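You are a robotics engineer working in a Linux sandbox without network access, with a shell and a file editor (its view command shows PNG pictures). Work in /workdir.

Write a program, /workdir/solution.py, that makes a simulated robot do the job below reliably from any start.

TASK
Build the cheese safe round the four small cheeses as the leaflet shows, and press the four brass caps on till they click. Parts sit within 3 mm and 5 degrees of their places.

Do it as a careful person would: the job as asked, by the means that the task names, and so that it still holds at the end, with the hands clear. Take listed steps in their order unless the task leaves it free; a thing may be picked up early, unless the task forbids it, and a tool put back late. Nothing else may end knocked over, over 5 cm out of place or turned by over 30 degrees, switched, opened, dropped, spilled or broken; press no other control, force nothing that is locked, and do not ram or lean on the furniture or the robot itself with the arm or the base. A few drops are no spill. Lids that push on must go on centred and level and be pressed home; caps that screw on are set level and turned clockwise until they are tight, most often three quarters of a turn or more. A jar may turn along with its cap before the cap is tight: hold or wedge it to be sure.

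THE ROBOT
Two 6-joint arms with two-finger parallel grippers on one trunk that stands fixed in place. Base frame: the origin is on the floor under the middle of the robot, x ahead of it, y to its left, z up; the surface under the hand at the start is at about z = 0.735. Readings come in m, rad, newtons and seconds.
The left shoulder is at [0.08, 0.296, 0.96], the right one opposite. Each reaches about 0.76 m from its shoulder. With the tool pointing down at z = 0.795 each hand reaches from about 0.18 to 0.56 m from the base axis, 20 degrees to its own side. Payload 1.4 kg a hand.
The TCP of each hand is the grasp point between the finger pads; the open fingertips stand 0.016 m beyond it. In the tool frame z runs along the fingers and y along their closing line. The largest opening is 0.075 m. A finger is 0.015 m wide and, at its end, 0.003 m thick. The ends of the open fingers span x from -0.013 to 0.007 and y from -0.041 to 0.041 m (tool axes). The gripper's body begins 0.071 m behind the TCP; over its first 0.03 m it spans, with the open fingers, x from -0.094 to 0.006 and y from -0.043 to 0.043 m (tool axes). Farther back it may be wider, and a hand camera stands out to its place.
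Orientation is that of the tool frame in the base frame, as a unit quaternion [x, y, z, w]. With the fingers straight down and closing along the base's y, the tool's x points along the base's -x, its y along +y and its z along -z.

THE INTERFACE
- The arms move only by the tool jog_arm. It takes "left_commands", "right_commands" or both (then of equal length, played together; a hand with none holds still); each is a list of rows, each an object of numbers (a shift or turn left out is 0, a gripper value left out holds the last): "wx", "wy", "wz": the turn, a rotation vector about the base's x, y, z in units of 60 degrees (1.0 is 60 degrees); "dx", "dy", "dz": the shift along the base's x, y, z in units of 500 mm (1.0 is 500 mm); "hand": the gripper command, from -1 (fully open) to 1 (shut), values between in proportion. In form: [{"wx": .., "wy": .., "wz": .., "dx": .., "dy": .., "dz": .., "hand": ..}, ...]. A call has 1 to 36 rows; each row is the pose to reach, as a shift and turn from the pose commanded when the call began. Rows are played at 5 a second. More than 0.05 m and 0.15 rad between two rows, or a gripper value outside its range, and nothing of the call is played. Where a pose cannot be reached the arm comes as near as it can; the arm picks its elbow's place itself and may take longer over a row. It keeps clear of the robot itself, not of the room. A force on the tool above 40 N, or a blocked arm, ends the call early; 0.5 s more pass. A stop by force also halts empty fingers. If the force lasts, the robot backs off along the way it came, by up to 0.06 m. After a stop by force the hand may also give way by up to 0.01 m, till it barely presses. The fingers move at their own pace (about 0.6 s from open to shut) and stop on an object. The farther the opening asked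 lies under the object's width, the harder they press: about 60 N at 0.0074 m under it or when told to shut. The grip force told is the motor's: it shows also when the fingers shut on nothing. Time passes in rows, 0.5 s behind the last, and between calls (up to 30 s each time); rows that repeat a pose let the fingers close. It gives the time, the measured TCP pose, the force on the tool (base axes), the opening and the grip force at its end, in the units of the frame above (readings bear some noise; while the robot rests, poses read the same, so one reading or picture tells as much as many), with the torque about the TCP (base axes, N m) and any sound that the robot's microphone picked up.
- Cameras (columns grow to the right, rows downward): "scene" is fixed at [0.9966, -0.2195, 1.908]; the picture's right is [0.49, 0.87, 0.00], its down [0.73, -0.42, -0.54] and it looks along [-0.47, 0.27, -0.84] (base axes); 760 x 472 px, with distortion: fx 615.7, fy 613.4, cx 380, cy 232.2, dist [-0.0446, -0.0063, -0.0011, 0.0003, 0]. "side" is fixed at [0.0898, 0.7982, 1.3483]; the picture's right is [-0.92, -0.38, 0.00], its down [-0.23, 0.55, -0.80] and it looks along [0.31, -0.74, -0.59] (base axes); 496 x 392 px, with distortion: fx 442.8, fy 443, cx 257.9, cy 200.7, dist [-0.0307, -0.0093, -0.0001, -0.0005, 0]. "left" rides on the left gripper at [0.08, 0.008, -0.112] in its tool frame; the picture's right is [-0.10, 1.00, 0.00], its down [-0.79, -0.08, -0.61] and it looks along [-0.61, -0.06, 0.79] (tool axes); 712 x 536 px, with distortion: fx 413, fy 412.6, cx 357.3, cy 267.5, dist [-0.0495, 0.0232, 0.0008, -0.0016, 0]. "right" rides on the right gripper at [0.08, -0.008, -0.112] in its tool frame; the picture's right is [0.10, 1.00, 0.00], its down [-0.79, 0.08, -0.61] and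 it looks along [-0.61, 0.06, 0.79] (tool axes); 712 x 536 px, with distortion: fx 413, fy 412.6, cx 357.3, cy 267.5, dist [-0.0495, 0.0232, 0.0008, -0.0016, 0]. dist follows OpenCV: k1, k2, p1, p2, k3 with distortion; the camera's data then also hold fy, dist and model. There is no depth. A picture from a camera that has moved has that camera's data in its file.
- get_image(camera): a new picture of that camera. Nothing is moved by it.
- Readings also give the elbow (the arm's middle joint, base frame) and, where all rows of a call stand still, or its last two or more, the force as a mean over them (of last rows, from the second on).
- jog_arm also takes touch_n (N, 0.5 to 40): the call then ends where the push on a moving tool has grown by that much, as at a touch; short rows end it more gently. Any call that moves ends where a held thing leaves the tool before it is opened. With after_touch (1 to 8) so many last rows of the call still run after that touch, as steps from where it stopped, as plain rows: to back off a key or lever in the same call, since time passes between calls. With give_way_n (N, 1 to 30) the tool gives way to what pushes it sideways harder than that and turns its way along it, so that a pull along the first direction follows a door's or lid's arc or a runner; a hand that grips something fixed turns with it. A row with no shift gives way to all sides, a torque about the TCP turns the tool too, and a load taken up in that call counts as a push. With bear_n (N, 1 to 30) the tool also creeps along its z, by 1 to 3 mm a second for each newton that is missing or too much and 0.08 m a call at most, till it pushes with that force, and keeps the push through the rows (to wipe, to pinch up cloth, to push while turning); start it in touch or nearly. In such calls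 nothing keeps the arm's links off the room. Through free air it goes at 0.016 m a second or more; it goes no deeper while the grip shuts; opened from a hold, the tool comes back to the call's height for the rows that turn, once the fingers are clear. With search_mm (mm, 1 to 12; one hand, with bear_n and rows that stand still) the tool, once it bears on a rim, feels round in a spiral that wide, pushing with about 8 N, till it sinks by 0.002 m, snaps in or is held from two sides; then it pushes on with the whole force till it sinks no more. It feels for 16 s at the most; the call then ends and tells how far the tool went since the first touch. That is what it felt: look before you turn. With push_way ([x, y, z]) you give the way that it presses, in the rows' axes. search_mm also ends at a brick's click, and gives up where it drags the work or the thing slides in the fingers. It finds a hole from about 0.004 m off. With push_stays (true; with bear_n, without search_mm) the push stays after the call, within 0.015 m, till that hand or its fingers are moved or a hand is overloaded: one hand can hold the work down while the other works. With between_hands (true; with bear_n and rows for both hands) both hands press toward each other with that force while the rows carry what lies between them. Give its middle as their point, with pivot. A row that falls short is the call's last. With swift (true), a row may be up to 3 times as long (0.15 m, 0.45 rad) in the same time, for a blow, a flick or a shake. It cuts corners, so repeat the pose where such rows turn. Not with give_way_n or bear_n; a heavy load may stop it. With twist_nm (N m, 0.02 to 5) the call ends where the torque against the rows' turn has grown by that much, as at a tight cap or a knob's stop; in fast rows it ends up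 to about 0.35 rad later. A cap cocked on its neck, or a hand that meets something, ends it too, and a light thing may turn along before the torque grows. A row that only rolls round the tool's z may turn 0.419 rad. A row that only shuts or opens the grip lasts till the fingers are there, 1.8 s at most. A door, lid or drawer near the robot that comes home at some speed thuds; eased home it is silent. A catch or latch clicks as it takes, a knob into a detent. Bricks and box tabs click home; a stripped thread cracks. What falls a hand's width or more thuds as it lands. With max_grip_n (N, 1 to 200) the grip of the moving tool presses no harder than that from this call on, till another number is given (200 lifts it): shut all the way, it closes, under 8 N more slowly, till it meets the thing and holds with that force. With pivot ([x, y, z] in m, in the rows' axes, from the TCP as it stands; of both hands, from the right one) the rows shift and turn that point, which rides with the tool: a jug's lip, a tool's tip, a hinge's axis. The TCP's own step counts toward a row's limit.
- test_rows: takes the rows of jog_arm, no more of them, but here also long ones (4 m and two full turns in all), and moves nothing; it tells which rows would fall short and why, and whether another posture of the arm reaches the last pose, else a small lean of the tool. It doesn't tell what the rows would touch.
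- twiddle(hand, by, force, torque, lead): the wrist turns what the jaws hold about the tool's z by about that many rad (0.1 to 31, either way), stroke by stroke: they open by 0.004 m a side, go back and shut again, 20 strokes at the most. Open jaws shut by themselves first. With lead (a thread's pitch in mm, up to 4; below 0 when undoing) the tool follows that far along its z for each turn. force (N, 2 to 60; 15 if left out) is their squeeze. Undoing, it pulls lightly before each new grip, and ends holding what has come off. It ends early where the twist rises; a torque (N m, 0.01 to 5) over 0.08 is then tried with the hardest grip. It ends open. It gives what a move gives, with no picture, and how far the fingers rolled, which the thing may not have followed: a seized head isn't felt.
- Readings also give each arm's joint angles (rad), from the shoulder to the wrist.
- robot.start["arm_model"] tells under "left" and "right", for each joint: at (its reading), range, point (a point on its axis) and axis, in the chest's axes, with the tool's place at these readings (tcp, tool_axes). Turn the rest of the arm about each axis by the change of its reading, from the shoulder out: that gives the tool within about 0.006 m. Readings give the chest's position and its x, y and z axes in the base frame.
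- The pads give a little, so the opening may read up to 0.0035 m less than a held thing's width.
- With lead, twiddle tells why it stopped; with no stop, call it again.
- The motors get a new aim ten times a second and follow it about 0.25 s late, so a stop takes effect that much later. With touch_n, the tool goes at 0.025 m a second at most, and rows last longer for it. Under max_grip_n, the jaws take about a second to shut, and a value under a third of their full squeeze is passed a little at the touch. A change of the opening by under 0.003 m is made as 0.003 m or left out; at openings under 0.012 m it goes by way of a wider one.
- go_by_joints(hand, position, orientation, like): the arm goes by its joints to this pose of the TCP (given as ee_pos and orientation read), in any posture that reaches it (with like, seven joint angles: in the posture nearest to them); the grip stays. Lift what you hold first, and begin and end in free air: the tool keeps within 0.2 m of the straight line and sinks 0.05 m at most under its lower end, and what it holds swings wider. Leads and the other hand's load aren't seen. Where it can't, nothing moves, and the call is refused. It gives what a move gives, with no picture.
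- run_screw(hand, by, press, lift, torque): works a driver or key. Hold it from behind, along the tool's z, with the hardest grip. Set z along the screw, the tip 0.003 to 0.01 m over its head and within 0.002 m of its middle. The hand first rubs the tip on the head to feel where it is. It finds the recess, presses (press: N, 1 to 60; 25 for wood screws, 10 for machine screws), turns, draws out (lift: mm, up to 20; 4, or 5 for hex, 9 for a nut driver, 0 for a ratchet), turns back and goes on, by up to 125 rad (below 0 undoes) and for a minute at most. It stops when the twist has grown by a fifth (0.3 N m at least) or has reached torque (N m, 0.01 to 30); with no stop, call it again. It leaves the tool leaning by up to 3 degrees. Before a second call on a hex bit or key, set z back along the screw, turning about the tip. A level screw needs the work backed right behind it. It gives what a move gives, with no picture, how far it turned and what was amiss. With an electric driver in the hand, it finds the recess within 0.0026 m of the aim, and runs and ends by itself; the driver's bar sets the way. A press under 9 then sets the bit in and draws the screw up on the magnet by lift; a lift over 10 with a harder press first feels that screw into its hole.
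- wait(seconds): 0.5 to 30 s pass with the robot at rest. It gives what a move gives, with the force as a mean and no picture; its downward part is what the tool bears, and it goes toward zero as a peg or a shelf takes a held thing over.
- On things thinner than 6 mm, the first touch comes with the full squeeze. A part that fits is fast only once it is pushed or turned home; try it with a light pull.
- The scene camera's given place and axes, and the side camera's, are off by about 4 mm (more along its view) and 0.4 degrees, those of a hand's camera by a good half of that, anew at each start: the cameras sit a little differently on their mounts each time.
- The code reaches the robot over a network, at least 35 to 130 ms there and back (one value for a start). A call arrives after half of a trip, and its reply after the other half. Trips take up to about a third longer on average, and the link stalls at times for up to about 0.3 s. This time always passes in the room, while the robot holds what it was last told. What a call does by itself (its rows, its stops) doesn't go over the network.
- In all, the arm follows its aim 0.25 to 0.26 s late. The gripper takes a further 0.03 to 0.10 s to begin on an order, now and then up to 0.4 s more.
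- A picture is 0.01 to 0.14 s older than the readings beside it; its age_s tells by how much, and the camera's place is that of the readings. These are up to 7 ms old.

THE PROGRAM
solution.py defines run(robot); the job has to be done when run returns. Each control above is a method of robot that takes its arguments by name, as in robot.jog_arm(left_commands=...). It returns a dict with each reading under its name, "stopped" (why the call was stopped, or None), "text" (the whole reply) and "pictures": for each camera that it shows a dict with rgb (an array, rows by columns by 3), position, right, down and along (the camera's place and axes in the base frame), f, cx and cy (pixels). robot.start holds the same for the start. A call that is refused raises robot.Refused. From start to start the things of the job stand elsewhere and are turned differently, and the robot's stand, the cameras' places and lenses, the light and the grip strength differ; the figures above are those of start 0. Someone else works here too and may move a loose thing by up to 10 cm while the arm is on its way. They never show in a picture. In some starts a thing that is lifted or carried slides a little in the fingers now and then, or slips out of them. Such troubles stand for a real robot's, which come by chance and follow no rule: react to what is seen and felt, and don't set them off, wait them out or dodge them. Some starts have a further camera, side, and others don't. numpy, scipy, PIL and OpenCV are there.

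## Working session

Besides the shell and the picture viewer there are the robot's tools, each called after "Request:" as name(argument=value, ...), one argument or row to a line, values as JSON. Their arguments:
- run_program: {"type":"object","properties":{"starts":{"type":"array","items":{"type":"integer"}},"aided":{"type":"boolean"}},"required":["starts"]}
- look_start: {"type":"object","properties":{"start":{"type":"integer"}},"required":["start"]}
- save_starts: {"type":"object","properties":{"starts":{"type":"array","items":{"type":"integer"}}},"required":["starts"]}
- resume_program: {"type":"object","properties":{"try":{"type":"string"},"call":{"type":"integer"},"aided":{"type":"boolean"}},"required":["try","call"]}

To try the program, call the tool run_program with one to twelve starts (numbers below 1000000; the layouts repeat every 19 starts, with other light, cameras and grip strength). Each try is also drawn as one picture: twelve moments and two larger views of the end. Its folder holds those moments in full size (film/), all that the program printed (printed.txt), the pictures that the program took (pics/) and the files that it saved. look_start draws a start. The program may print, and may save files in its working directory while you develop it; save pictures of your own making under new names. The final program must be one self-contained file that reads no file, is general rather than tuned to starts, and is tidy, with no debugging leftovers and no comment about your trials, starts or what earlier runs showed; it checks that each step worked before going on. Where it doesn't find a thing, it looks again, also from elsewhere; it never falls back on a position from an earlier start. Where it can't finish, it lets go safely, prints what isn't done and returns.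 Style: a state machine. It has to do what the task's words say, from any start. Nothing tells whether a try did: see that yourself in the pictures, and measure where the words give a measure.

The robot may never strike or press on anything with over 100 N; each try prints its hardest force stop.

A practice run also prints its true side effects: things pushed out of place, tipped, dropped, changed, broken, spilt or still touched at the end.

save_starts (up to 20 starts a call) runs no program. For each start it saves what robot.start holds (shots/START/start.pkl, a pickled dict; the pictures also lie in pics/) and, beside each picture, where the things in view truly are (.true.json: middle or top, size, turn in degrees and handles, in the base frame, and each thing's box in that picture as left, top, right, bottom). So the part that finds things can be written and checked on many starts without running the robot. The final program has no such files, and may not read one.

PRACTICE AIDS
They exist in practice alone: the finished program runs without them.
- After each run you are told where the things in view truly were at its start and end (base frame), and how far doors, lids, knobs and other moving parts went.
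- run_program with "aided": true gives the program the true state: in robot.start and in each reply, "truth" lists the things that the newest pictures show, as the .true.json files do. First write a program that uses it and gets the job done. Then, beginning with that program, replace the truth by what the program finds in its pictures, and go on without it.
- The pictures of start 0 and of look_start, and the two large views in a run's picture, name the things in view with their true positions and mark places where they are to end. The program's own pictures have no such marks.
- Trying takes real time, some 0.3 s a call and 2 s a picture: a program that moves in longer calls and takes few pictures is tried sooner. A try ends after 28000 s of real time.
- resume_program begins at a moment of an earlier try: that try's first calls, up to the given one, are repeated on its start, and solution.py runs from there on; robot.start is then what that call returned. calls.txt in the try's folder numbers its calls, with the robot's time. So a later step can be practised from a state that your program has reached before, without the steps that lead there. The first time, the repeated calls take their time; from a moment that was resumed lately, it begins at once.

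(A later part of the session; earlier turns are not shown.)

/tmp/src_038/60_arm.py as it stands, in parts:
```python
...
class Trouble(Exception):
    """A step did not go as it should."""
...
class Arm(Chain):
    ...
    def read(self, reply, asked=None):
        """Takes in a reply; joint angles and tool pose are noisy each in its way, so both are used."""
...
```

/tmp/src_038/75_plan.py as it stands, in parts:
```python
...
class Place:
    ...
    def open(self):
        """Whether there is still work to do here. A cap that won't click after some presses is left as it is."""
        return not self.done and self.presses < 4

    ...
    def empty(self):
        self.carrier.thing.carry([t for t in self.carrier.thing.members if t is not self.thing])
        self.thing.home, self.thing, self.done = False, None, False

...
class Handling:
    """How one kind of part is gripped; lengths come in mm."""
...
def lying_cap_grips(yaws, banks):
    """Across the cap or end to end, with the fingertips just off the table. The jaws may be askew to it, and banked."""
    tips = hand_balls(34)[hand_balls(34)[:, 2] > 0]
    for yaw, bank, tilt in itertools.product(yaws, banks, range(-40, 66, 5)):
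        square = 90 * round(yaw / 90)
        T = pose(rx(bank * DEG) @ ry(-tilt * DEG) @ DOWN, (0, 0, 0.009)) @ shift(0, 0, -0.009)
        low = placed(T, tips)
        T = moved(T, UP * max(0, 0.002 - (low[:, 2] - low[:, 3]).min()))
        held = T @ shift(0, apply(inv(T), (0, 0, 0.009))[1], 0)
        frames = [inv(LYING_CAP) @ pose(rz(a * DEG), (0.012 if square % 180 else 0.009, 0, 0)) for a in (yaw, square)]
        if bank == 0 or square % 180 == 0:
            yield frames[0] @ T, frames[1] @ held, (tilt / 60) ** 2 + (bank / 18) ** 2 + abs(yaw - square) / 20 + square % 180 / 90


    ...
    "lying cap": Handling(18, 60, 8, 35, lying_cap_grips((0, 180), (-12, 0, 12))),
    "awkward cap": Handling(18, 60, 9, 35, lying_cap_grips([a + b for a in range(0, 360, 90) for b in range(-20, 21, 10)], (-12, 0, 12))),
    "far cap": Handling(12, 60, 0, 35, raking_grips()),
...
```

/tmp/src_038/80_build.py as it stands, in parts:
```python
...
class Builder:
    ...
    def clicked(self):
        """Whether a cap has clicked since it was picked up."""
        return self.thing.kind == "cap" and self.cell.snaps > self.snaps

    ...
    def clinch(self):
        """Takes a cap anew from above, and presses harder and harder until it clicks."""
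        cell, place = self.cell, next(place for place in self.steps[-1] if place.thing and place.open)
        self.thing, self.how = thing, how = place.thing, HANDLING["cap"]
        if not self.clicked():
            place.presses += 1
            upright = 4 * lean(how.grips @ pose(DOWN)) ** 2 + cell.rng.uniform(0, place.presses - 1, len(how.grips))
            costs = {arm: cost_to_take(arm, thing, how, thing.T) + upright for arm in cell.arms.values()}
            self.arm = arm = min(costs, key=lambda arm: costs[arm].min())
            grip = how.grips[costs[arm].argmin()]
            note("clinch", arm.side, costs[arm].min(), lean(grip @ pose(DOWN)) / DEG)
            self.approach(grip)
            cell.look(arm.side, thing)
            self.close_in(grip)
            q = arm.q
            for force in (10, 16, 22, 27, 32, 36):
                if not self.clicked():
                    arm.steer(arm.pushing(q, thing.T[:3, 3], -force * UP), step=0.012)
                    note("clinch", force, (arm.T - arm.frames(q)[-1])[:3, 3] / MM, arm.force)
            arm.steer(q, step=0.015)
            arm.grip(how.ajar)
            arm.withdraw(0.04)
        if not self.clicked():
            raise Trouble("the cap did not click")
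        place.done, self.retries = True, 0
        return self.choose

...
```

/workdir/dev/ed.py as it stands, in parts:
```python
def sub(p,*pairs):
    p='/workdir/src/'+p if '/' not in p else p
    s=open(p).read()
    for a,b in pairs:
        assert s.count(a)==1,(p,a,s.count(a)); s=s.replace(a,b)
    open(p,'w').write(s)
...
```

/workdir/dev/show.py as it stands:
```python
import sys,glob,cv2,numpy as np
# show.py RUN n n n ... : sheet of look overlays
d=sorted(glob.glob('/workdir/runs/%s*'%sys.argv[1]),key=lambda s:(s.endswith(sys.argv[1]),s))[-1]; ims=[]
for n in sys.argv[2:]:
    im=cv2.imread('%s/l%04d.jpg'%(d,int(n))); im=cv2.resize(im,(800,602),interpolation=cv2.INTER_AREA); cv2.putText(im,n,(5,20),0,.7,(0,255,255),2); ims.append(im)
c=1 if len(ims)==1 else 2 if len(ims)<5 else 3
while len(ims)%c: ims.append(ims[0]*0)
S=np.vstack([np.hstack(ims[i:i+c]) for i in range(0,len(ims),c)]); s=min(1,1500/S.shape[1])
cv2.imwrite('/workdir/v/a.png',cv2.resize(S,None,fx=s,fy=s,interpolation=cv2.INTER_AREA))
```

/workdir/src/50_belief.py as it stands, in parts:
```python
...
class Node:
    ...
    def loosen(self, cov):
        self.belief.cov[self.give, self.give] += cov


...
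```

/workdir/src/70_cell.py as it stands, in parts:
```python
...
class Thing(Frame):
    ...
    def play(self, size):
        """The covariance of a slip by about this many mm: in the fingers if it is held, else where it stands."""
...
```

```bash
cd /workdir; python3 - <<'EOF'
import glob,re
for f in sorted(glob.glob('runs/03[58]_start*/log.txt')+glob.glob('runs/02[6]_start*/log.txt')):
    L=open(f).read().split('\n')
    for i,l in enumerate(L):
        if 'move cap' in l and ('Station' in l or 'STROKE' in l):
            nx=[]
            for m in L[i+1:i+40]:
                if 'move ' in m: break
                if 'grasp miss' in m: nx.append(m.split('opening')[1].strip())
                if 'TROUBLE' in m: nx.append(m[m.index('TROUBLE')+8:][:25])
                if 'in hand' in m: nx.append(m[m.index('hand')+5:])
            g=re.findall(r'\[([^\]]*)\]',l)
            print(f[5:16],g[0],'rake' if 'STROKE' in l else '',g[1],l.split('tilt')[1].split()[0],nx)
EOF
```

```text
026_start22 569   0.47 -0.17  0.74 0 ['16.8 53.9', '[ 0.62 -0.05  2.55 -0.23 -0.16  0.28]']
026_start22 649   0.57 -0.26  0.74 11 []
026_start22 681   0.54 -0.32  0.74 0 []
026_start22 687   0.54 -0.32  0.74 0 ['16.8 54.1', '[-0.4  -0.   -0.73  0.04  0.18 -0.11]']
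026_start23 294  0.58 0.11 0.74 23 ['16.7 58.1', '[ 0.46 -0.07  1.64 -0.06  0.78  0.17]']
026_start24 562   0.47 -0.09  0.74 0 ['16.7 54.8', '[-0.28  0.14  2.23  0.37  3.    0.28]']
026_start25 922   0.69 -0.23  0.74 45 []
026_start27 147  0.64 0.07 0.74 36 ['16.7 60.5', '[ 0.87 -0.06  1.7  -0.03  0.94  0.18]']
026_start30 650   0.6  -0.22  0.74 20 ['16.7 55.9', '[-0.28 -0.1  -0.23  0.06  1.61  0.16]']
026_start32 786   0.47 -0.09  0.74 0 []
026_start35 670   0.52 -0.34  0.74 0 []
035_start38 626  0.57 0.17 0.74 5 ['16.9 60.2', '[ 0.9  -0.02  0.99  0.15  0.18  0.07]']
035_start39 478   0.58 -0.07  0.74 30 ['16.8 53.2', '[-0.06 -0.1  -1.13 -0.16  0.32 -0.11]']
035_start39 546   0.66 -0.19  0.74 23 ['16.2 52.8', '[-1.48  0.18  1.92  0.33 -0.16  0.35]']
035_start39 606   0.72 -0.19  0.74 50 ['23.9 52.9', '[-0.65  0.11  0.49 -0.54  0.39 -0.52]']
035_start39 667  0.58 0.05 0.74 42 ['16.0 52.9', '[ 2.86 -0.15  1.78 -0.13  1.5   0.17]']
035_start40 14  0.6  0.11 0.74 28 ['16.0 57.4', '[ 1.62  0.2   0.62 -0.1   1.12  0.29]']
035_start41 635   0.57 -0.25  0.74 10 ['16.8 54.3', '[-0.3   0.03  0.86  0.1  -0.35 -0.11]']
035_start41 708 rake 0.63 0.04 0.74 68 []
035_start41 721 rake 0.64 0.04 0.74 60 []
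035_start41 724 rake 0.64 0.03 0.74 60 []
035_start41 734 rake 0.63 0.05 0.75 68 []
035_start41 743 rake 0.63 0.04 0.74 68 []
035_start41 754 rake 0.64 0.03 0.74 60 []
035_start41 765 rake  0.62 -0.    0.74 64 []
035_start41 768 rake  0.61 -0.01  0.74 52 []
035_start41 779 rake  0.62 -0.02  0.74 44 []
035_start41 790 rake  0.62 -0.04  0.74 40 []
035_start46 48  0.64 0.07 0.74 39 ['15.4 60.7', '[ 3.33 -0.13  2.82 -0.14  0.29  0.12]']
035_start47 649 rake  0.76 -0.14  0.74 56 []
035_start47 660   0.72 -0.14  0.74 51 ['23.1 53.9', '[ 2.5   0.06  0.42 -0.67 -0.08  0.73]']
035_start48 649   0.6  -0.26  0.74 19 ['16.8 57.9', '[ 0.39 -0.01 -1.26  0.01 -0.19  0.01]']
035_start48 713   0.63 -0.31  0.74 25 []
035_start48 760   0.25 -0.12  0.74 1 ['23.3 57.8', '[-0.7   0.09 -0.05 -0.03 -0.43 -0.17]']
038_start59 12  0.61 0.1  0.74 28 ['16.0 57.0', '[-0.27  0.14  1.42 -0.02  0.16  0.2 ]']
038_start60 18  0.63 0.03 0.74 39 ['23.1 53.9', '[ 0.38  0.09 -0.29  0.4  -0.15 -0.38]']
038_start60 685   0.57 -0.26  0.74 10 ['16.8 54.1', '[ 0.21 -0.01 -0.03  0.02  0.28  0.16]']
038_start64 947   0.74 -0.21  0.75 50 ['16.8 57.7', '[-1.49 -0.06  0.74  0.49  0.48  0.36]']
038_start64 1011  0.63 0.01 0.74 44 []
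038_start64 1017  0.63 0.01 0.74 45 []
038_start64 1020 rake 0.65 0.03 0.74 48 []
038_start64 1032   0.62 -0.02  0.74 51 ['15.7 58.4', '[-2.96  0.09  4.03 -0.57  3.17 -0.89]']
038_start65 90  0.64 0.07 0.74 47 ['16.1 60.2', '[-0.75  0.03 -0.18  0.16  0.49 -0.14]']
038_start65 742   0.65 -0.03  0.74 51 []
038_start65 746 rake  0.66 -0.01  0.74 52 []
038_start65 753   0.64 -0.04  0.75 48 ['16.7 60.4', '[-1.76  0.04  1.15 -0.31  4.12 -0.9 ]']
038_start65 817 rake  0.76 -0.18  0.74 64 []
038_start65 829   0.72 -0.18  0.74 50 ['16.5 59.2', '[-0.64  0.17  0.68 -0.29  4.32 -0.82]']
038_start66 698 rake  0.76 -0.14  0.74 60 []
038_start66 709   0.72 -0.15  0.74 51 ['15.7 53.8', '[ 0.65  0.46  2.89  0.55  4.63 -0.11]']
038_start69 20   0.57 -0.03  0.74 35 ['16.8 54.8', '[ 4.    0.05  3.03  0.01  1.13 -0.06]']
038_start69 649   0.33 -0.13  0.74 15 ['16.8 55.2', '[ 0.7  -0.17 -0.19 -0.26  1.57  0.33]']
038_start69 714 rake  0.73 -0.14  0.74 60 []
038_start69 726   0.71 -0.15  0.74 50 ['0.0 42.9', 'missed the cap']
038_start69 736   0.72 -0.15  0.74 50 []
038_start74 745   0.61 -0.04  0.74 31 ['15.6 59.3', '[ 2.93 -0.1   3.08 -0.11  0.18  0.23]']
038_start75 989  0.64 0.55 0.75 39 []
038_start75 1092  0.28 0.51 0.74 19 ['0.0 38.4', 'missed the cap']
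038_start75 1102  0.28 0.51 0.74 24 []
038_start75 1107 rake 0.25 0.37 0.74 20 []
038_start75 1156   0.74 -0.23  0.74 50 ['23.3 50.1', '[ 1.75  0.12 -3.   -0.02  0.01  0.4 ]']
```

```bash
cd /workdir; grep -h "move cap" runs/03[58]_start*/log.txt | grep -E "Station" | awk '{c=$5; for(i=1;i<=NF;i++) if($i=="tilt") print $(i+1), c}' | sort -n | tr '\n' ';'; sed -n '/^\[726\] move/,/TROUBLE/p' runs/038_start69/log.txt | cut -c1-200; python3 dev/show.py 038_start69 728 730
```

```text
1 3.7;5 3.3;10 2.8;10 2.8;15 2.8;19 2.8;19 4.0;23 3.5;24 4.8;25 2.9;28 3.9;28 3.9;30 3.2;31 3.6;35 3.4;39 3.8;39 4.3;39 4.8;42 4.4;44 4.1;45 3.9;47 6.5;48 3.9;50 3.5;50 4.3;50 5.3;50 5.7;50 5.9;50 7.4;51 4.0;51 4.3;51 5.0;51 5.2;[726] move cap right 5.9 [ 0.71 -0.15  0.74] Station tilt 50 50 [ 0.39 -0.1   0.74] [-7.22  6.79 10.8 ] 0.001
[726] == reach
[729] look right 0.0s 
[729]   again cap [ 0.71 -0.13  0.74]
[729]   found cap [ 0.72 -0.13  0.74] 1.46
[729] reach True True 3.5 0.7
[729] == grasp
[731] look right 0.0s cap2 n36 s0.85 x2 d0.9,-1.6,0.4 r0.3
[734] grasp miss [0.55 1.25 0.23] opening 0.0 42.9
[734] TROUBLE missed the cap[ WARN:0@0.010] global loadsave.cpp:275 findDecoder imread_('/workdir/runs/038_start69/l0728.jpg'): can't open/read file: check file path/integrity
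Traceback (most recent call last):
  File "/workdir/dev/show.py", line 5, in <module>
    im=cv2.imread('%s/l%04d.jpg'%(d,int(n))); im=cv2.resize(im,(800,602),interpolation=cv2.INTER_AREA); cv2.putText(im,n,(5,20),0,.7,(0,255,255),2); ims.append(im)
                                                 ~~~~~~~~~~^^^^^^^^^^^^^^^^^^^^^^^^^^^^^^^^^^^^^^^^^^^
cv2.error: OpenCV(4.12.0) /io/opencv/modules/imgproc/src/resize.cpp:4208: error: (-215:Assertion failed) !ssize.empty() in function 'resize'
```

View /workdir/v/a.png

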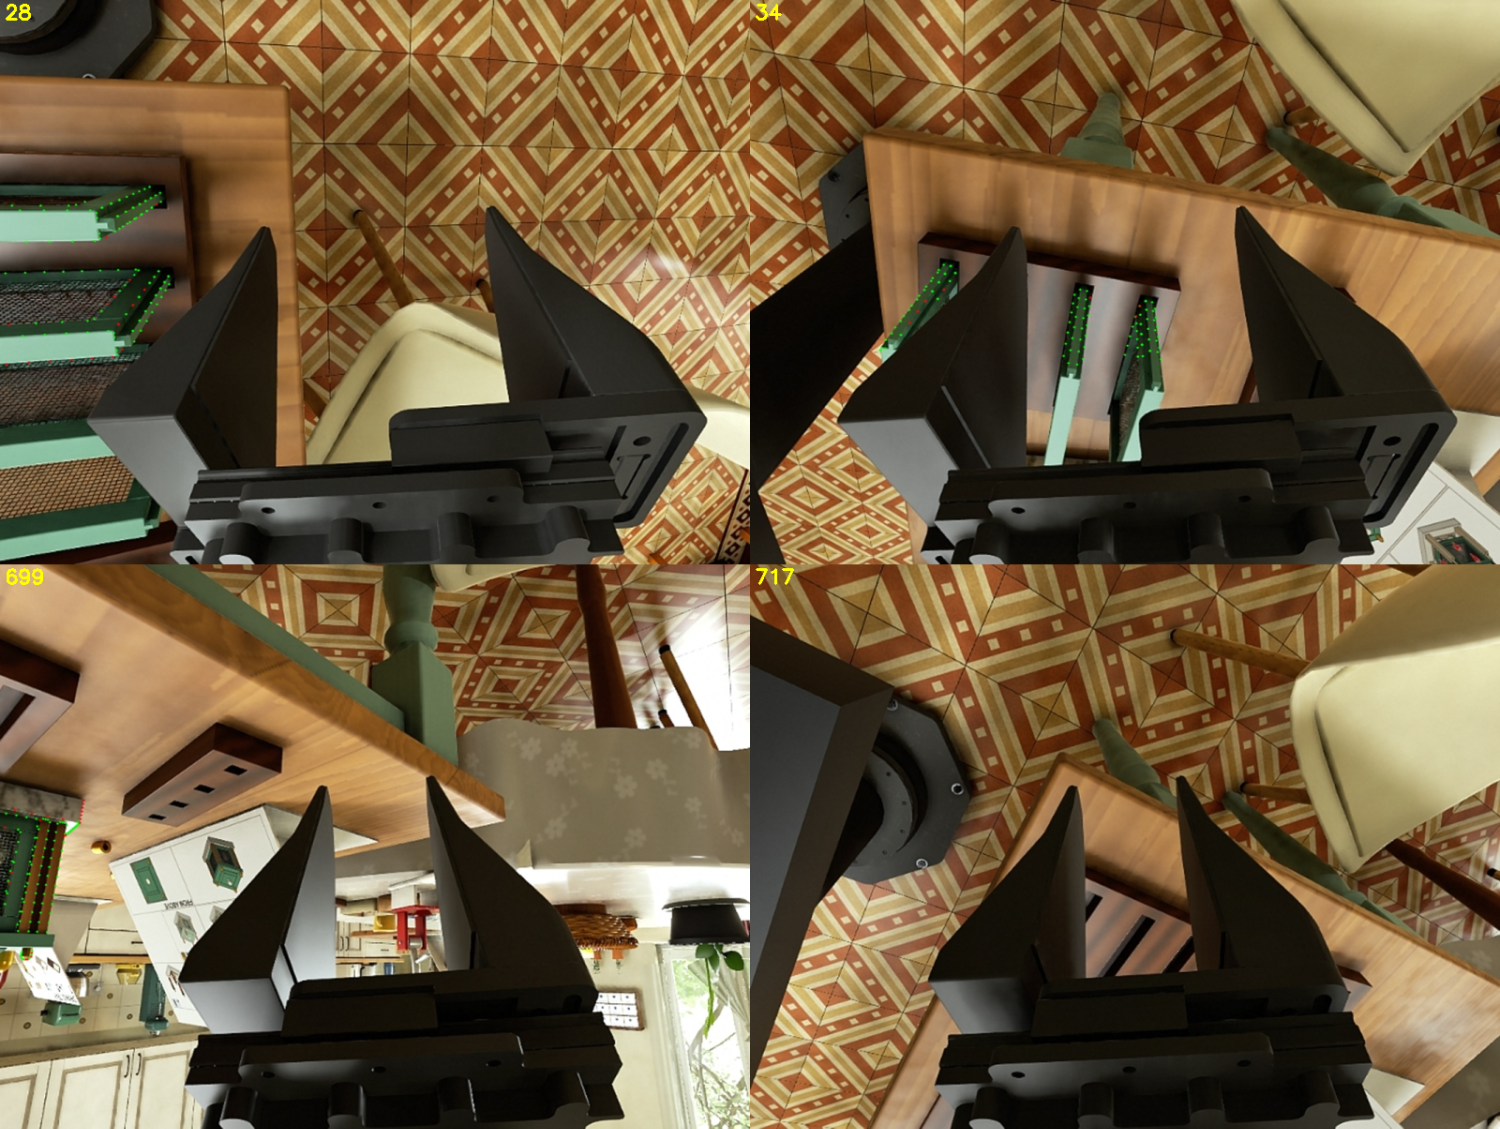

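```bash
cd /workdir; python3 - <<'EOF'
exec(open('dev/ed.py').read())
sub('75_plan.py',('        if bank == 0 or square % 180 == 0:\n','        if square % 180 == 0 or bank == 0 and abs(yaw - square) <= 10:\n'),
('"awkward cap": Handling(18, 60, 9,','"awkward cap": Handling(18, 7, 9,'),
('return not self.done and self.presses < 4','return not self.done and self.presses < 5'))
sub('80_build.py',('''        if not self.clicked():
            raise Trouble("the cap did not click")
''','''        if not self.clicked():
            if place.presses == 2:
                place.empty()
                thing.loosen(thing.play(3))
            raise Trouble("the cap did not click")
'''),('''        """Takes a cap anew from above, and presses harder and harder until it clicks."""''','''        """Takes a cap anew from above, and presses harder and harder until it clicks. If that fails twice, it is set anew."""'''),
('cell.rng.uniform(0, place.presses - 1, len(how.grips))','cell.rng.uniform(0, min(1, place.presses - 1), len(how.grips))'))
EOF
export OMP_NUM_THREADS=1; timeout 500 python3 dev/t.py 7 2>&1 | tail -4; cp dev/droptest.py solution.py
```

```text
[763] HEARD snap
[766] == end
The cheese safe is built.
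83.5747389793396 4871 [767]
```

Request:
run_program(
  starts=[100,101,102,103,104,105,106,107,108],
  aided=true,
)

```text
start 100: the program crashed; ended at 69 s after 28 calls; force stops 0; side effects: safe panel0 is still touched; picture: runs/039_start100/film.png
truly, at the start (base frame, m): marble base middle [0.496, 0.057, 0.749], turned 69.0 degrees; grooved post middle [0.575, 0.365, 0.815], turned -90.0 degrees; grooved post middle [0.575, 0.313, 0.815], turned -90.0 degrees; grooved post middle [0.575, 0.261, 0.815], turned -90.0 degrees; grooved post middle [0.575, 0.209, 0.815], turned -90.0 degrees; slatted rack middle [0.575, -0.138, 0.759], turned -90.0 degrees; small round cheese middle [0.282, 0.174, 0.753], turned -96.0 degrees; small round cheese middle [0.321, 0.087, 0.756], turned -20.0 degrees; small round cheese middle [0.321, 0.017, 0.756], turned 50.0 degrees; small round cheese middle [0.321, -0.053, 0.756], turned 120.0 degrees; mesh panel middle [0.333, 0.287, 0.794], turned -90.0 degrees; mesh panel middle [0.383, 0.287, 0.794], turned -90.0 degrees; mesh panel middle [0.433, 0.287, 0.794], turned -90.0 degrees; mesh panel middle [0.483, 0.287, 0.794], turned -90.0 degrees; green roof middle [0.402, -0.231, 0.759], turned -12.0 degrees; brass acorn cap middle [0.48, -0.094, 0.744], turned -61.0 degrees
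truly, at the end (base frame, m): marble base middle [0.496, 0.057, 0.749], turned 69.0 degrees; grooved post middle [0.575, 0.365, 0.815], turned -90.0 degrees; grooved post middle [0.575, 0.313, 0.815], turned -90.0 degrees; grooved post middle [0.575, 0.261, 0.815], turned -90.0 degrees; grooved post middle [0.575, 0.209, 0.815], turned -90.0 degrees; slatted rack middle [0.575, -0.138, 0.759], turned -90.0 degrees; small round cheese middle [0.282, 0.174, 0.753], turned -96.0 degrees; small round cheese middle [0.321, 0.087, 0.756], turned -20.0 degrees; small round cheese middle [0.321, 0.017, 0.756], turned 50.0 degrees; small round cheese middle [0.321, -0.053, 0.756], turned 120.0 degrees; mesh panel middle [0.333, 0.288, 0.826], turned -90.0 degrees; mesh panel middle [0.383, 0.287, 0.794], turned -90.0 degrees; mesh panel middle [0.433, 0.287, 0.794], turned -90.0 degrees; mesh panel middle [0.483, 0.287, 0.794], turned -90.0 degrees; green roof middle [0.402, -0.231, 0.759], turned -12.0 degrees; brass acorn cap middle [0.48, -0.094, 0.744], turned -61.0 degrees
Traceback (most recent call last):
  File "solution.py", line 21, in run
    goal=arm.above(b.tool_at(place.entry),HOVER); arm.play=dropping
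  File "/workdir/src/60_arm.py", line 292, in above
    raise NoWay("out of reach")
<run_path>.NoWay: out of reach

start 101: the program crashed; ended at 260 s after 127 calls; force stops 0; side effects: none; picture: runs/039_start101/film.png
truly, at the start (base frame, m): marble base middle [0.486, 0.067, 0.749], turned -91.0 degrees; grooved post middle [0.549, 0.362, 0.815], turned -89.0 degrees; grooved post middle [0.551, 0.31, 0.815], turned -89.0 degrees; grooved post middle [0.552, 0.258, 0.815], turned -89.0 degrees; grooved post middle [0.553, 0.206, 0.815], turned -89.0 degrees; slatted rack middle [0.58, -0.174, 0.759], turned -89.0 degrees; small round cheese middle [0.647, 0.106, 0.748], turned -107.0 degrees; small round cheese middle [0.309, 0.123, 0.753], turned 12.0 degrees; small round cheese middle [0.421, -0.109, 0.748], turned -12.0 degrees; small round cheese middle [0.343, -0.092, 0.753], turned 47.0 degrees; mesh panel middle [0.329, 0.273, 0.794], turned -89.0 degrees; mesh panel middle [0.379, 0.274, 0.794], turned -89.0 degrees; mesh panel middle [0.429, 0.275, 0.794], turned -89.0 degrees; mesh panel middle [0.479, 0.276, 0.794], turned -89.0 degrees; green roof middle [0.379, -0.264, 0.759], turned 114.0 degrees; brass acorn cap middle [0.572, -0.295, 0.744], turned 28.0 degrees
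truly, at the end (base frame, m): marble base middle [0.486, 0.067, 0.749], turned -91.0 degrees; grooved post middle [0.549, 0.362, 0.815], turned -89.0 degrees; grooved post middle [0.551, 0.31, 0.815], turned -89.0 degrees; grooved post middle [0.552, 0.258, 0.815], turned -89.0 degrees; grooved post middle [0.553, 0.206, 0.815], turned -89.0 degrees; slatted rack middle [0.58, -0.174, 0.759], turned -89.0 degrees; small round cheese middle [0.647, 0.106, 0.748], turned -107.0 degrees; small round cheese middle [0.309, 0.123, 0.753], turned 12.0 degrees; small round cheese middle [0.421, -0.109, 0.748], turned -12.0 degrees; small round cheese middle [0.343, -0.092, 0.753], turned 47.0 degrees; mesh panel middle [0.329, 0.273, 0.794], turned -89.0 degrees; mesh panel middle [0.379, 0.274, 0.794], turned -89.0 degrees; mesh panel middle [0.429, 0.275, 0.794], turned -89.0 degrees; mesh panel middle [0.479, 0.276, 0.794], turned -89.0 degrees; green roof middle [0.379, -0.264, 0.759], turned 114.0 degrees; brass acorn cap middle [0.572, -0.295, 0.744], turned 28.0 degrees
Traceback (most recent call last):
  File "solution.py", line 14, in run
    place=b.steps[2 if kind=='post' else 3][rng.integers(4)]; m=Move(cell,b.loose(kind),place,whim=1.0)
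          ~~~~~~~^^^^^^^^^^^^^^^^^^^^^^^^^^
IndexError: list index out of range

start 102: the program ran to its end; ended at 98 s after 47 calls; force stops 0; side effects: none; picture: runs/039_start102/film.png
truly, at the start (base frame, m): marble base middle [0.484, 0.112, 0.749], turned -88.0 degrees; grooved post middle [0.611, 0.403, 0.815], turned -97.0 degrees; grooved post middle [0.604, 0.352, 0.815], turned -97.0 degrees; grooved post middle [0.598, 0.3, 0.815], turned -97.0 degrees; grooved post middle [0.591, 0.249, 0.815], turned -97.0 degrees; slatted rack middle [0.591, -0.087, 0.759], turned 176.0 degrees; small round cheese middle [0.286, 0.198, 0.748], turned -15.0 degrees; small round cheese middle [0.342, 0.092, 0.756], turned -21.0 degrees; small round cheese middle [0.342, 0.022, 0.756], turned 49.0 degrees; small round cheese middle [0.414, -0.049, 0.748], turned -64.0 degrees; mesh panel middle [0.34, 0.336, 0.794], turned -91.0 degrees; mesh panel middle [0.39, 0.335, 0.794], turned -91.0 degrees; mesh panel middle [0.44, 0.334, 0.794], turned -91.0 degrees; mesh panel middle [0.49, 0.334, 0.794], turned -91.0 degrees; green roof middle [0.4, -0.229, 0.759], turned -85.0 degrees; brass acorn cap middle [0.752, -0.213, 0.744], turned -3.0 degrees
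truly, at the end (base frame, m): marble base middle [0.484, 0.112, 0.749], turned -88.0 degrees; grooved post middle [0.622, 0.405, 0.831], turned -94.0 degrees; grooved post middle [0.604, 0.352, 0.815], turned -97.0 degrees; grooved post middle [0.597, 0.3, 0.815], turned -97.0 degrees; grooved post middle [0.591, 0.249, 0.815], turned -97.0 degrees; slatted rack middle [0.591, -0.087, 0.759], turned 176.0 degrees; small round cheese middle [0.286, 0.198, 0.748], turned -15.0 degrees; small round cheese middle [0.342, 0.092, 0.756], turned -21.0 degrees; small round cheese middle [0.342, 0.022, 0.756], turned 49.0 degrees; small round cheese middle [0.414, -0.049, 0.748], turned -64.0 degrees; mesh panel middle [0.34, 0.336, 0.794], turned -91.0 degrees; mesh panel middle [0.401, 0.337, 0.809], turned -91.0 degrees; mesh panel middle [0.44, 0.334, 0.794], turned -91.0 degrees; mesh panel middle [0.49, 0.334, 0.794], turned -91.0 degrees; green roof middle [0.4, -0.229, 0.759], turned -85.0 degrees; brass acorn cap middle [0.752, -0.213, 0.744], turned -3.0 degrees
post call 25 from [ 0.57 -0.23  0.74] []
panel call 42 from [ 0.57 -0.23  0.74] []

start 103: the program ran to its end; ended at 149 s after 66 calls; force stops 0; side effects: none; picture: runs/039_start103/film.png
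truly, at the start (base frame, m): marble base middle [0.497, 0.056, 0.749], turned 94.0 degrees; grooved post middle [0.568, 0.346, 0.815], turned -91.0 degrees; grooved post middle [0.567, 0.294, 0.815], turned -91.0 degrees; grooved post middle [0.565, 0.242, 0.815], turned -91.0 degrees; grooved post middle [0.564, 0.19, 0.815], turned -91.0 degrees; slatted rack middle [0.592, -0.167, 0.759], turned -100.0 degrees; small round cheese middle [0.343, 0.164, 0.756], turned -96.0 degrees; small round cheese middle [0.335, 0.094, 0.756], turned -26.0 degrees; small round cheese middle [0.363, 0.021, 0.753], turned -117.0 degrees; small round cheese middle [0.303, -0.076, 0.753], turned 149.0 degrees; mesh panel middle [0.314, 0.289, 0.794], turned -89.0 degrees; mesh panel middle [0.364, 0.29, 0.794], turned -89.0 degrees; mesh panel middle [0.414, 0.291, 0.794], turned -89.0 degrees; mesh panel middle [0.464, 0.292, 0.794], turned -89.0 degrees; green roof middle [0.399, -0.273, 0.759], turned -10.0 degrees; brass acorn cap middle [0.663, -0.016, 0.744], turned 51.0 degrees
truly, at the end (base frame, m): marble base middle [0.497, 0.056, 0.749], turned 94.0 degrees; grooved post middle [0.568, 0.346, 0.815], turned -91.0 degrees; grooved post middle [0.516, 0.296, 0.803], turned -92.0 degrees; grooved post middle [0.565, 0.242, 0.815], turned -91.0 degrees; grooved post middle [0.564, 0.19, 0.815], turned -91.0 degrees; slatted rack middle [0.592, -0.167, 0.759], turned -100.0 degrees; small round cheese middle [0.343, 0.164, 0.756], turned -96.0 degrees; small round cheese middle [0.335, 0.094, 0.756], turned -26.0 degrees; small round cheese middle [0.363, 0.021, 0.753], turned -117.0 degrees; small round cheese middle [0.303, -0.076, 0.753], turned 149.0 degrees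; mesh panel middle [0.314, 0.289, 0.794], turned -89.0 degrees; mesh panel middle [0.362, 0.29, 0.795], turned -89.0 degrees; mesh panel middle [0.392, 0.296, 0.803], turned -88.0 degrees; mesh panel middle [0.459, 0.292, 0.795], turned -89.0 degrees; green roof middle [0.399, -0.273, 0.759], turned -10.0 degrees; brass acorn cap middle [0.663, -0.016, 0.744], turned 51.0 degrees
post call 27 from [0.64 0.07 0.74] [([0.515, 0.296, 0.803], 49, -92.0)]
panel call 53 from [0.64 0.07 0.74] [([0.392, 0.296, 0.803], 24, -88.0), ([0.459, 0.292, 0.795], 6, -89.0)]

start 104: the program ran to its end; ended at 237 s after 98 calls; force stops 0; side effects: none; picture: runs/039_start104/film.png
truly, at the start (base frame, m): marble base middle [0.487, 0.122, 0.749], turned -89.0 degrees; grooved post middle [0.575, 0.415, 0.815], turned -90.0 degrees; grooved post middle [0.575, 0.363, 0.815], turned -90.0 degrees; grooved post middle [0.575, 0.311, 0.815], turned -90.0 degrees; grooved post middle [0.575, 0.259, 0.815], turned -90.0 degrees; slatted rack middle [0.589, -0.059, 0.759], turned -106.0 degrees; small round cheese middle [0.319, 0.192, 0.756], turned -87.0 degrees; small round cheese middle [0.344, 0.124, 0.756], turned 120.0 degrees; small round cheese middle [0.326, 0.053, 0.756], turned 53.0 degrees; small round cheese middle [0.315, -0.02, 0.756], turned 108.0 degrees; mesh panel middle [0.353, 0.319, 0.794], turned -90.0 degrees; mesh panel middle [0.403, 0.32, 0.794], turned -90.0 degrees; mesh panel middle [0.453, 0.32, 0.794], turned -90.0 degrees; mesh panel middle [0.503, 0.32, 0.794], turned -90.0 degrees; green roof middle [0.407, -0.167, 0.759], turned -2.0 degrees; brass acorn cap middle [0.481, -0.023, 0.744], turned 19.0 degrees
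truly, at the end (base frame, m): marble base middle [0.487, 0.122, 0.749], turned -89.0 degrees; grooved post middle [0.575, 0.415, 0.815], turned -90.0 degrees; grooved post middle [0.575, 0.363, 0.815], turned -90.0 degrees; grooved post middle [0.536, 0.311, 0.814], turned -90.0 degrees; grooved post middle [0.575, 0.259, 0.815], turned -90.0 degrees; slatted rack middle [0.589, -0.059, 0.759], turned -106.0 degrees; small round cheese middle [0.319, 0.192, 0.756], turned -87.0 degrees; small round cheese middle [0.344, 0.124, 0.756], turned 120.0 degrees; small round cheese middle [0.326, 0.053, 0.756], turned 53.0 degrees; small round cheese middle [0.315, -0.02, 0.756], turned 108.0 degrees; mesh panel middle [0.322, 0.382, 0.759], turned 110.0 degrees; mesh panel middle [0.402, 0.32, 0.794], turned -90.0 degrees; mesh panel middle [0.453, 0.32, 0.794], turned -90.0 degrees; mesh panel middle [0.497, 0.32, 0.795], turned -90.0 degrees; green roof middle [0.407, -0.167, 0.759], turned -2.0 degrees; brass acorn cap middle [0.481, -0.023, 0.744], turned 19.0 degrees
post call 63 from [ 0.48 -0.03  0.74] [([0.536, 0.311, 0.814], 35, -90.0)]
panel call 88 from [0.33 0.33 0.92] [([0.322, 0.382, 0.759], 75, 110.0), ([0.497, 0.32, 0.795], 6, -90.0)]

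start 105: the program ran to its end; ended at 171 s after 71 calls; force stops 0; side effects: none; picture: runs/039_start105/film.png
truly, at the start (base frame, m): marble base middle [0.432, 0.037, 0.749], turned -95.0 degrees; grooved post middle [0.527, 0.359, 0.815], turned -88.0 degrees; grooved post middle [0.528, 0.307, 0.815], turned -88.0 degrees; grooved post middle [0.53, 0.255, 0.815], turned -88.0 degrees; grooved post middle [0.532, 0.203, 0.815], turned -88.0 degrees; slatted rack middle [0.513, -0.167, 0.759], turned -95.0 degrees; small round cheese middle [0.351, 0.173, 0.748], turned -6.0 degrees; small round cheese middle [0.28, 0.082, 0.756], turned -20.0 degrees; small round cheese middle [0.28, 0.012, 0.756], turned 50.0 degrees; small round cheese middle [0.28, -0.058, 0.756], turned 120.0 degrees; mesh panel middle [0.283, 0.287, 0.794], turned -90.0 degrees; mesh panel middle [0.333, 0.287, 0.794], turned -90.0 degrees; mesh panel middle [0.383, 0.287, 0.794], turned -90.0 degrees; mesh panel middle [0.433, 0.287, 0.794], turned -90.0 degrees; green roof middle [0.35, -0.19, 0.759], turned -90.0 degrees; brass acorn cap middle [0.228, -0.127, 0.744], turned -156.0 degrees
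truly, at the end (base frame, m): marble base middle [0.432, 0.037, 0.749], turned -95.0 degrees; grooved post middle [0.527, 0.359, 0.815], turned -88.0 degrees; grooved post middle [0.461, 0.303, 0.767], turned -86.0 degrees; grooved post middle [0.53, 0.255, 0.815], turned -88.0 degrees; grooved post middle [0.532, 0.203, 0.815], turned -88.0 degrees; slatted rack middle [0.513, -0.167, 0.759], turned -95.0 degrees; small round cheese middle [0.351, 0.173, 0.748], turned -6.0 degrees; small round cheese middle [0.28, 0.082, 0.756], turned -20.0 degrees; small round cheese middle [0.28, 0.012, 0.756], turned 50.0 degrees; small round cheese middle [0.28, -0.058, 0.756], turned 120.0 degrees; mesh panel middle [0.283, 0.287, 0.794], turned -90.0 degrees; mesh panel middle [0.333, 0.287, 0.794], turned -90.0 degrees; mesh panel middle [0.379, 0.287, 0.795], turned -90.0 degrees; mesh panel middle [0.44, 0.201, 0.758], turned 73.0 degrees; green roof middle [0.35, -0.19, 0.759], turned -90.0 degrees; brass acorn cap middle [0.228, -0.127, 0.744], turned -156.0 degrees
panel call 37 from [0.39 0.32 0.94] [([0.44, 0.201, 0.758], 94, 73.0)]
post call 59 from [0.39 0.32 0.94] [([0.461, 0.303, 0.767], 91, -86.0)]

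start 106: the program ran to its end; ended at 143 s after 59 calls; force stops 0; side effects: safe panel1 on the floor; picture: runs/039_start106/film.png
truly, at the start (base frame, m): marble base middle [0.482, 0.097, 0.749], turned -90.0 degrees; grooved post middle [0.591, 0.386, 0.815], turned -74.0 degrees; grooved post middle [0.605, 0.336, 0.815], turned -74.0 degrees; grooved post middle [0.619, 0.286, 0.815], turned -74.0 degrees; grooved post middle [0.632, 0.236, 0.815], turned -74.0 degrees; slatted rack middle [0.565, -0.095, 0.759], turned -81.0 degrees; small round cheese middle [0.339, 0.218, 0.756], turned -29.0 degrees; small round cheese middle [0.316, 0.145, 0.756], turned 153.0 degrees; small round cheese middle [0.307, 0.06, 0.756], turned 76.0 degrees; small round cheese middle [0.326, -0.009, 0.756], turned 118.0 degrees; mesh panel middle [0.333, 0.337, 0.794], turned -90.0 degrees; mesh panel middle [0.383, 0.337, 0.794], turned -90.0 degrees; mesh panel middle [0.433, 0.337, 0.794], turned -90.0 degrees; mesh panel middle [0.483, 0.337, 0.794], turned -90.0 degrees; green roof middle [0.388, -0.186, 0.759], turned -87.0 degrees; brass acorn cap middle [0.54, -0.21, 0.744], turned 87.0 degrees
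truly, at the end (base frame, m): marble base middle [0.482, 0.097, 0.749], turned -90.0 degrees; grooved post middle [0.55, 0.351, 0.767], turned 16.0 degrees; grooved post middle [0.604, 0.336, 0.815], turned -74.0 degrees; grooved post middle [0.618, 0.286, 0.815], turned -74.0 degrees; grooved post middle [0.632, 0.236, 0.815], turned -74.0 degrees; slatted rack middle [0.565, -0.095, 0.759], turned -81.0 degrees; small round cheese middle [0.339, 0.218, 0.756], turned -29.0 degrees; small round cheese middle [0.315, 0.14, 0.756], turned 152.0 degrees; small round cheese middle [0.307, 0.06, 0.756], turned 76.0 degrees; small round cheese middle [0.326, -0.009, 0.756], turned 118.0 degrees; mesh panel middle [0.338, 0.338, 0.795], turned -90.0 degrees; mesh panel middle [0.038, 0.307, 0.03], turned 140.0 degrees; mesh panel middle [0.433, 0.337, 0.794], turned -90.0 degrees; mesh panel middle [0.483, 0.337, 0.794], turned -90.0 degrees; green roof middle [0.388, -0.186, 0.759], turned -87.0 degrees; brass acorn cap middle [0.54, -0.21, 0.744], turned 87.0 degrees
post call 25 from [ 0.54 -0.21  0.74] [([0.55, 0.351, 0.767], 91, 16.0)]
panel call 48 from [0.34 0.32 0.95] [([0.338, 0.338, 0.795], 6, -90.0), ([0.038, 0.307, 0.03], 74, 140.0)]

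start 107: the program ran to its end; ended at 150 s after 65 calls; force stops 0; side effects: none; picture: runs/039_start107/film.png
truly, at the start (base frame, m): marble base middle [0.436, 0.056, 0.749], turned -89.0 degrees; grooved post middle [0.547, 0.356, 0.815], turned -91.0 degrees; grooved post middle [0.545, 0.304, 0.815], turned -91.0 degrees; grooved post middle [0.544, 0.252, 0.815], turned -91.0 degrees; grooved post middle [0.543, 0.2, 0.815], turned -91.0 degrees; slatted rack middle [0.539, -0.139, 0.759], turned -173.0 degrees; small round cheese middle [0.265, 0.16, 0.756], turned 165.0 degrees; small round cheese middle [0.417, -0.105, 0.748], turned 165.0 degrees; small round cheese middle [0.243, -0.126, 0.748], turned -82.0 degrees; small round cheese middle [0.28, -0.058, 0.756], turned 120.0 degrees; mesh panel middle [0.278, 0.279, 0.794], turned -86.0 degrees; mesh panel middle [0.328, 0.282, 0.794], turned -86.0 degrees; mesh panel middle [0.378, 0.286, 0.794], turned -86.0 degrees; mesh panel middle [0.428, 0.289, 0.794], turned -86.0 degrees; green roof middle [0.321, -0.26, 0.759], turned 173.0 degrees; brass acorn cap middle [0.33, -0.12, 0.744], turned 76.0 degrees
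truly, at the end (base frame, m): marble base middle [0.436, 0.056, 0.749], turned -89.0 degrees; grooved post middle [0.481, 0.359, 0.767], turned -89.0 degrees; grooved post middle [0.546, 0.304, 0.815], turned -91.0 degrees; grooved post middle [0.544, 0.252, 0.815], turned -91.0 degrees; grooved post middle [0.543, 0.2, 0.815], turned -91.0 degrees; slatted rack middle [0.539, -0.139, 0.759], turned -173.0 degrees; small round cheese middle [0.265, 0.16, 0.756], turned 165.0 degrees; small round cheese middle [0.417, -0.105, 0.748], turned 165.0 degrees; small round cheese middle [0.243, -0.126, 0.748], turned -82.0 degrees; small round cheese middle [0.28, -0.058, 0.756], turned 120.0 degrees; mesh panel middle [0.278, 0.279, 0.794], turned -86.0 degrees; mesh panel middle [0.323, 0.282, 0.795], turned -86.0 degrees; mesh panel middle [0.354, 0.286, 0.8], turned -86.0 degrees; mesh panel middle [0.428, 0.289, 0.794], turned -85.0 degrees; green roof middle [0.321, -0.26, 0.759], turned 173.0 degrees; brass acorn cap middle [0.33, -0.12, 0.744], turned 76.0 degrees
panel call 29 from [ 0.73 -0.13  0.74] [([0.323, 0.282, 0.795], 6, -86.0), ([0.354, 0.286, 0.8], 28, -86.0)]
post call 53 from [ 0.73 -0.13  0.74] [([0.481, 0.359, 0.767], 91, -89.0)]

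start 108: the program crashed; ended at 290 s after 124 calls; force stops 0; side effects: none; picture: runs/039_start108/film.png
truly, at the start (base frame, m): marble base middle [0.548, 0.055, 0.749], turned -106.0 degrees; grooved post middle [0.634, 0.36, 0.815], turned -94.0 degrees; grooved post middle [0.631, 0.308, 0.815], turned -94.0 degrees; grooved post middle [0.627, 0.257, 0.815], turned -94.0 degrees; grooved post middle [0.624, 0.205, 0.815], turned -94.0 degrees; slatted rack middle [0.624, -0.151, 0.759], turned -7.0 degrees; small round cheese middle [0.38, 0.152, 0.756], turned -90.0 degrees; small round cheese middle [0.38, 0.082, 0.756], turned -20.0 degrees; small round cheese middle [0.38, 0.012, 0.756], turned 50.0 degrees; small round cheese middle [0.342, -0.07, 0.753], turned -135.0 degrees; mesh panel middle [0.372, 0.27, 0.794], turned -88.0 degrees; mesh panel middle [0.422, 0.272, 0.794], turned -88.0 degrees; mesh panel middle [0.472, 0.274, 0.794], turned -88.0 degrees; mesh panel middle [0.522, 0.276, 0.794], turned -88.0 degrees; green roof middle [0.445, -0.203, 0.759], turned -90.0 degrees; brass acorn cap middle [0.732, -0.327, 0.744], turned 89.0 degrees
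truly, at the end (base frame, m): marble base middle [0.548, 0.055, 0.749], turned -106.0 degrees; grooved post middle [0.634, 0.36, 0.815], turned -94.0 degrees; grooved post middle [0.631, 0.308, 0.815], turned -94.0 degrees; grooved post middle [0.627, 0.257, 0.815], turned -94.0 degrees; grooved post middle [0.624, 0.205, 0.815], turned -94.0 degrees; slatted rack middle [0.624, -0.151, 0.759], turned -7.0 degrees; small round cheese middle [0.38, 0.152, 0.756], turned -90.0 degrees; small round cheese middle [0.38, 0.082, 0.756], turned -20.0 degrees; small round cheese middle [0.38, 0.012, 0.756], turned 50.0 degrees; small round cheese middle [0.342, -0.07, 0.753], turned -135.0 degrees; mesh panel middle [0.372, 0.27, 0.794], turned -88.0 degrees; mesh panel middle [0.422, 0.272, 0.794], turned -88.0 degrees; mesh panel middle [0.472, 0.274, 0.794], turned -88.0 degrees; mesh panel middle [0.522, 0.276, 0.794], turned -88.0 degrees; green roof middle [0.445, -0.203, 0.759], turned -90.0 degrees; brass acorn cap middle [0.732, -0.327, 0.744], turned 89.0 degrees
Traceback (most recent call last):
  File "solution.py", line 14, in run
    place=b.steps[2 if kind=='post' else 3][rng.integers(4)]; m=Move(cell,b.loose(kind),place,whim=1.0)
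          ~~~~~~~^^^^^^^^^^^^^^^^^^^^^^^^^^
IndexError: list index out of range
```

```bash
cd /workdir; for s in 101 108; do echo == $s; grep -v "== survey\|look" runs/039_start$s/log.txt | cut -c1-70 | awk '{$1=$1};1' | tr '\n' ';' | cut -c1-2600; echo; done
```

```text
== 101
[0] == begin;[0] found base [0.5 0.07 0.75] 1.4;[0] found roof [ 0.39 -0.26 0.76] 1.42;[0] found holder [0.41 0.28 0.79] 1.25;[0] found stand [0.56 0.29 0.81] 1.05;[0] found leaflet [0.81 0.04 0.87] 1.26;[0] found rack [ 0.59 -0.17 0.76] 1.13;[0] found cheese [ 0.43 -0.1 0.75] 1.44;[0] found cheese [0.66 0.11 0.75] 1.42;[0] found cheese [ 0.36 -0.09 0.76] 1.37;[0] found cheese [0.32 0.13 0.76] 1.01;[0] found cap [ 0.71 -0.24 0.74] 1.37;[0] found cap [ 0.58 -0.29 0.74] 1.28;[0] found cap [ 0.53 -0.28 0.75] 1.27;[0] found cap [ 0.64 -0.28 0.74] 1.25;[0] again rack [ 0.58 -0.17 0.76];[0] again cheese [ 0.43 -0.11 0.75];[0] again cheese [ 0.36 -0.09 0.76];[0] again cheese [0.32 0.13 0.76];[0] found rack [ 0.58 -0.17 0.76] 1.06;[0] found cheese [ 0.35 -0.09 0.75] 1.45;[0] found cheese [ 0.42 -0.1 0.75] 1.42;[0] found cheese [0.31 0.13 0.76] 1.38;[0] == overview;[12] again cheese [0.65 0.11 0.75];[14] again cap [ 0.7 -0.24 0.74];[14] again cap [ 0.57 -0.29 0.74];[14] again cap [ 0.64 -0.28 0.74];[14] found cheese [0.65 0.56 0.76] 1.16;[14] found cap [ 0.7 -0.24 0.74] 1.45;[14] found cap [ 0.64 -0.28 0.74] 1.41;[14] found cap [ 0.72 -0.22 0.74] 1.05;[16] again cheese [0.65 0.56 0.76];[18] again cap [ 0.53 -0.28 0.75];[18] found cap [ 0.53 -0.28 0.74] 1.59;[20] again cap [ 0.72 -0.22 0.74];[22] found cheese [0.65 0.1 0.75] 0.91;[24] again cheese [0.65 0.11 0.75];[24] found cheese [0.65 0.11 0.75] 1.17;[26] found cap [0.8 0.42 0.74] 1.12;[28] again cap [0.81 0.42 0.74];[36] found cap [0.78 0.4 0.75] 0.98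;[38] again cap [0.78 0.4 0.75];[51] found cap [0.83 0.41 0.74] 0.98;[53] again cap [0.83 0.41 0.74];[73] found cap [0.86 0.42 0.75] 1.14;[75] again cap [0.86 0.42 0.75];[93] found cap [0.76 0.4 0.75] 1.09;[95] again cap [0.77 0.41 0.75];[107] found cap [0.8 0.39 0.74] 0.92;[109] again cap [0.8 0.4 0.74];[117] found cap [0.83 0.4 0.75] 0.98;[119] again cap [0.83 0.41 0.75];[125] found cap [0.82 0.4 0.74] 1.27;[127] again cap [0.82 0.41 0.74];

== 108
[0] == begin;[0] found base [0.54 0.05 0.75] 1.4;[0] found roof [ 0.44 -0.21 0.76] 1.48;[0] found holder [0.49 0.27 0.79] 0.79;[0] found stand [0.63 0.28 0.81] 1.11;[0] found leaflet [ 0.81 -0.07 0.87] 1.34;[0] found rack [ 0.62 -0.15 0.76] 1.19;[0] found cheese [0.38 0.15 0.75] 1.31;[0] found cheese [ 0.34 -0.07 0.75] 1.29;[0] found cheese [ 0.38 -0. 0.75] 1.27;[0] found cheese [0.38 0.08 0.75] 1.24;[0] found cap [ 0.47 -0.1 0.75] 1.39;[0] found cap [ 0.73 -0.34 0.74] 1.24;[0] found cap [0.88 0.43 0.74] 0.77;[0] found cap [ 0.65 -0.28 0.74] 1.38;[0] == overview;[8] again cheese [ 0.34 -0.07 0.75];[8] again cheese [0.38 0. 0.75];[8] found cheese [ 0.34 -0.07 0.75] 1.28;[8] found cheese [0.38 0.01 0.76] 1.04;[10] again rack [ 0.62 -0.15 0.76];[10] again cap [ 0.47 -0.09 0.75];[10] found rack [ 0.62 -0.15 0.76] 1.2;[10] found cap [ 0.47 -0.09 0.74] 1.66;[12] again cheese [0.38 0.15 0.75];[12] again cheese [0.38 0.08 0.75];[12] found cheese [0.38 0.15 0.76] 1.46;[12] found cheese [0.38 0.08 0.75] 1.35;[14] again cap [ 0.47 -0.09 0.74];[14] found cap [ 0.47 -0.09 0.74] 1.51;[16] again cap [ 0.73 -0.34 0.74];[16] again cap [ 0.65 -0.28 0.74];[16] found cap [ 0.65 -0.28 0.74] 1.55;[16] found cap [ 0.73 -0.33 0.74] 1.41;[18] again cap [0.88 0.43 0.74];[24] found cap [0.75 0.44 0.74] 0.96;[26] again cap [0.75 0.44 0.74];[26] found cap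 [0.88 0.45 0.74] 0.93;[28] again cap [0.88 0.45 0.74];[44] found cap [0.87 0.39 0.74] 0.88;[46] again cap [0.87 0.39 0.74];[48] found cap [0.74 0.44 0.74] 0.98;[50] again cap [0.74 0.44 0.74];[56] found cap [0.8 0.44 0.74] 0.88;[58] again cap [0.8 0.44 0.74];[66] found cap [0.84 0.4 0.75] 1.02;[68] again cap [0.84 0.4 0.75];[68] found cap [0.76 0.44 0.74] 0.92;[70] again cap [0.76 0.44 0.74];[78] found cap [0.85 0.39 0.75] 1.02;[80] again cap [0.85 0.39 0.75];[82] found cap [0.88 0.44 0.74] 0.91;[84] again cap [0.88 0.44 0.74];[84] found cap [0.81 0.45 0.74] 0.94;[86] again cap [0.81 0.45 0.74];[86] found cap [0.83 0.44 0.74] 1.04;[88] again cap [0.83 0.44 0.74];[96] found cap [0.56 0.43 0.74] 0.86;[98] again cap [0.56 0.43 0.74];[104] found cap [0.5 0.18 0.74] 0.77;[106] again cap [0.5 0.18 0.74];
```

```bash
cd /workdir; python3 - <<'EOF'
import cv2,numpy as np
a=cv2.imread('runs/039_start101/l0014.jpg'); b=cv2.imread('runs/039_start101/l0125.jpg'); c=cv2.imread('runs/039_start108/l0005.jpg') 
import glob
if c is None: c=cv2.imread(sorted(glob.glob('runs/039_start108/l0*.jpg'))[0])
d=cv2.imread('runs/039_start108/l0084.jpg')
R=lambda x:cv2.resize(x,(750,520),interpolation=cv2.INTER_AREA)
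cv2.imwrite('v/a.png',np.vstack([np.hstack([R(a),R(b)]),np.hstack([R(c),R(d)])]))
EOF
grep "look" runs/039_start108/log.txt | head -8 | cut -c1-120
```

```text
[0] look scene 0.0s 
[0] look side 0.1s base0 n366 s0.96 x2 d8.0,3.8,2.2 r0.6 | roof0 n295 s0.94 x0 d0.3,-0.4,0.4 r0.1 | rack0 n294 s0.67 x1 
[0] look left 0.0s 
[0] look right 0.2s roof0 n216 s0.97 x1 d4.2,1.1,1.9 r2.1 | base0 n95 s0.93 x0 d-0.2,0.0,-0.6 r0.1
[4] look scene 0.1s base0 n242 s0.92 x0 d-0.0,0.0,-0.1 r0.0 | roof0 n305 s0.99 x0 d-0.0,0.1,0.1 r0.0 | rack0 n304 s0.79 
[5] look side 0.1s base0 n366 s0.96 x0 d0.1,0.1,-0.2 r0.0 | roof0 n295 s0.91 x0 d-0.0,0.0,-0.1 r0.0 | rack0 n294 s0.67 x
[8] look left 0.4s base0 n351 s0.94 x0 d-8.1,-4.4,2.4 r1.4 | roof0 n259 s0.93 x0 d-0.4,0.2,0.4 r0.1 | rack0 n199 s0.77 x
[10] look right 0.2s base0 n307 s0.95 x3 d0.9,-1.8,0.7 r0.8 | roof0 n137 s0.95 x1 d-0.1,-0.3,-0.3 r0.1 | rack0 n292 s0.8
```

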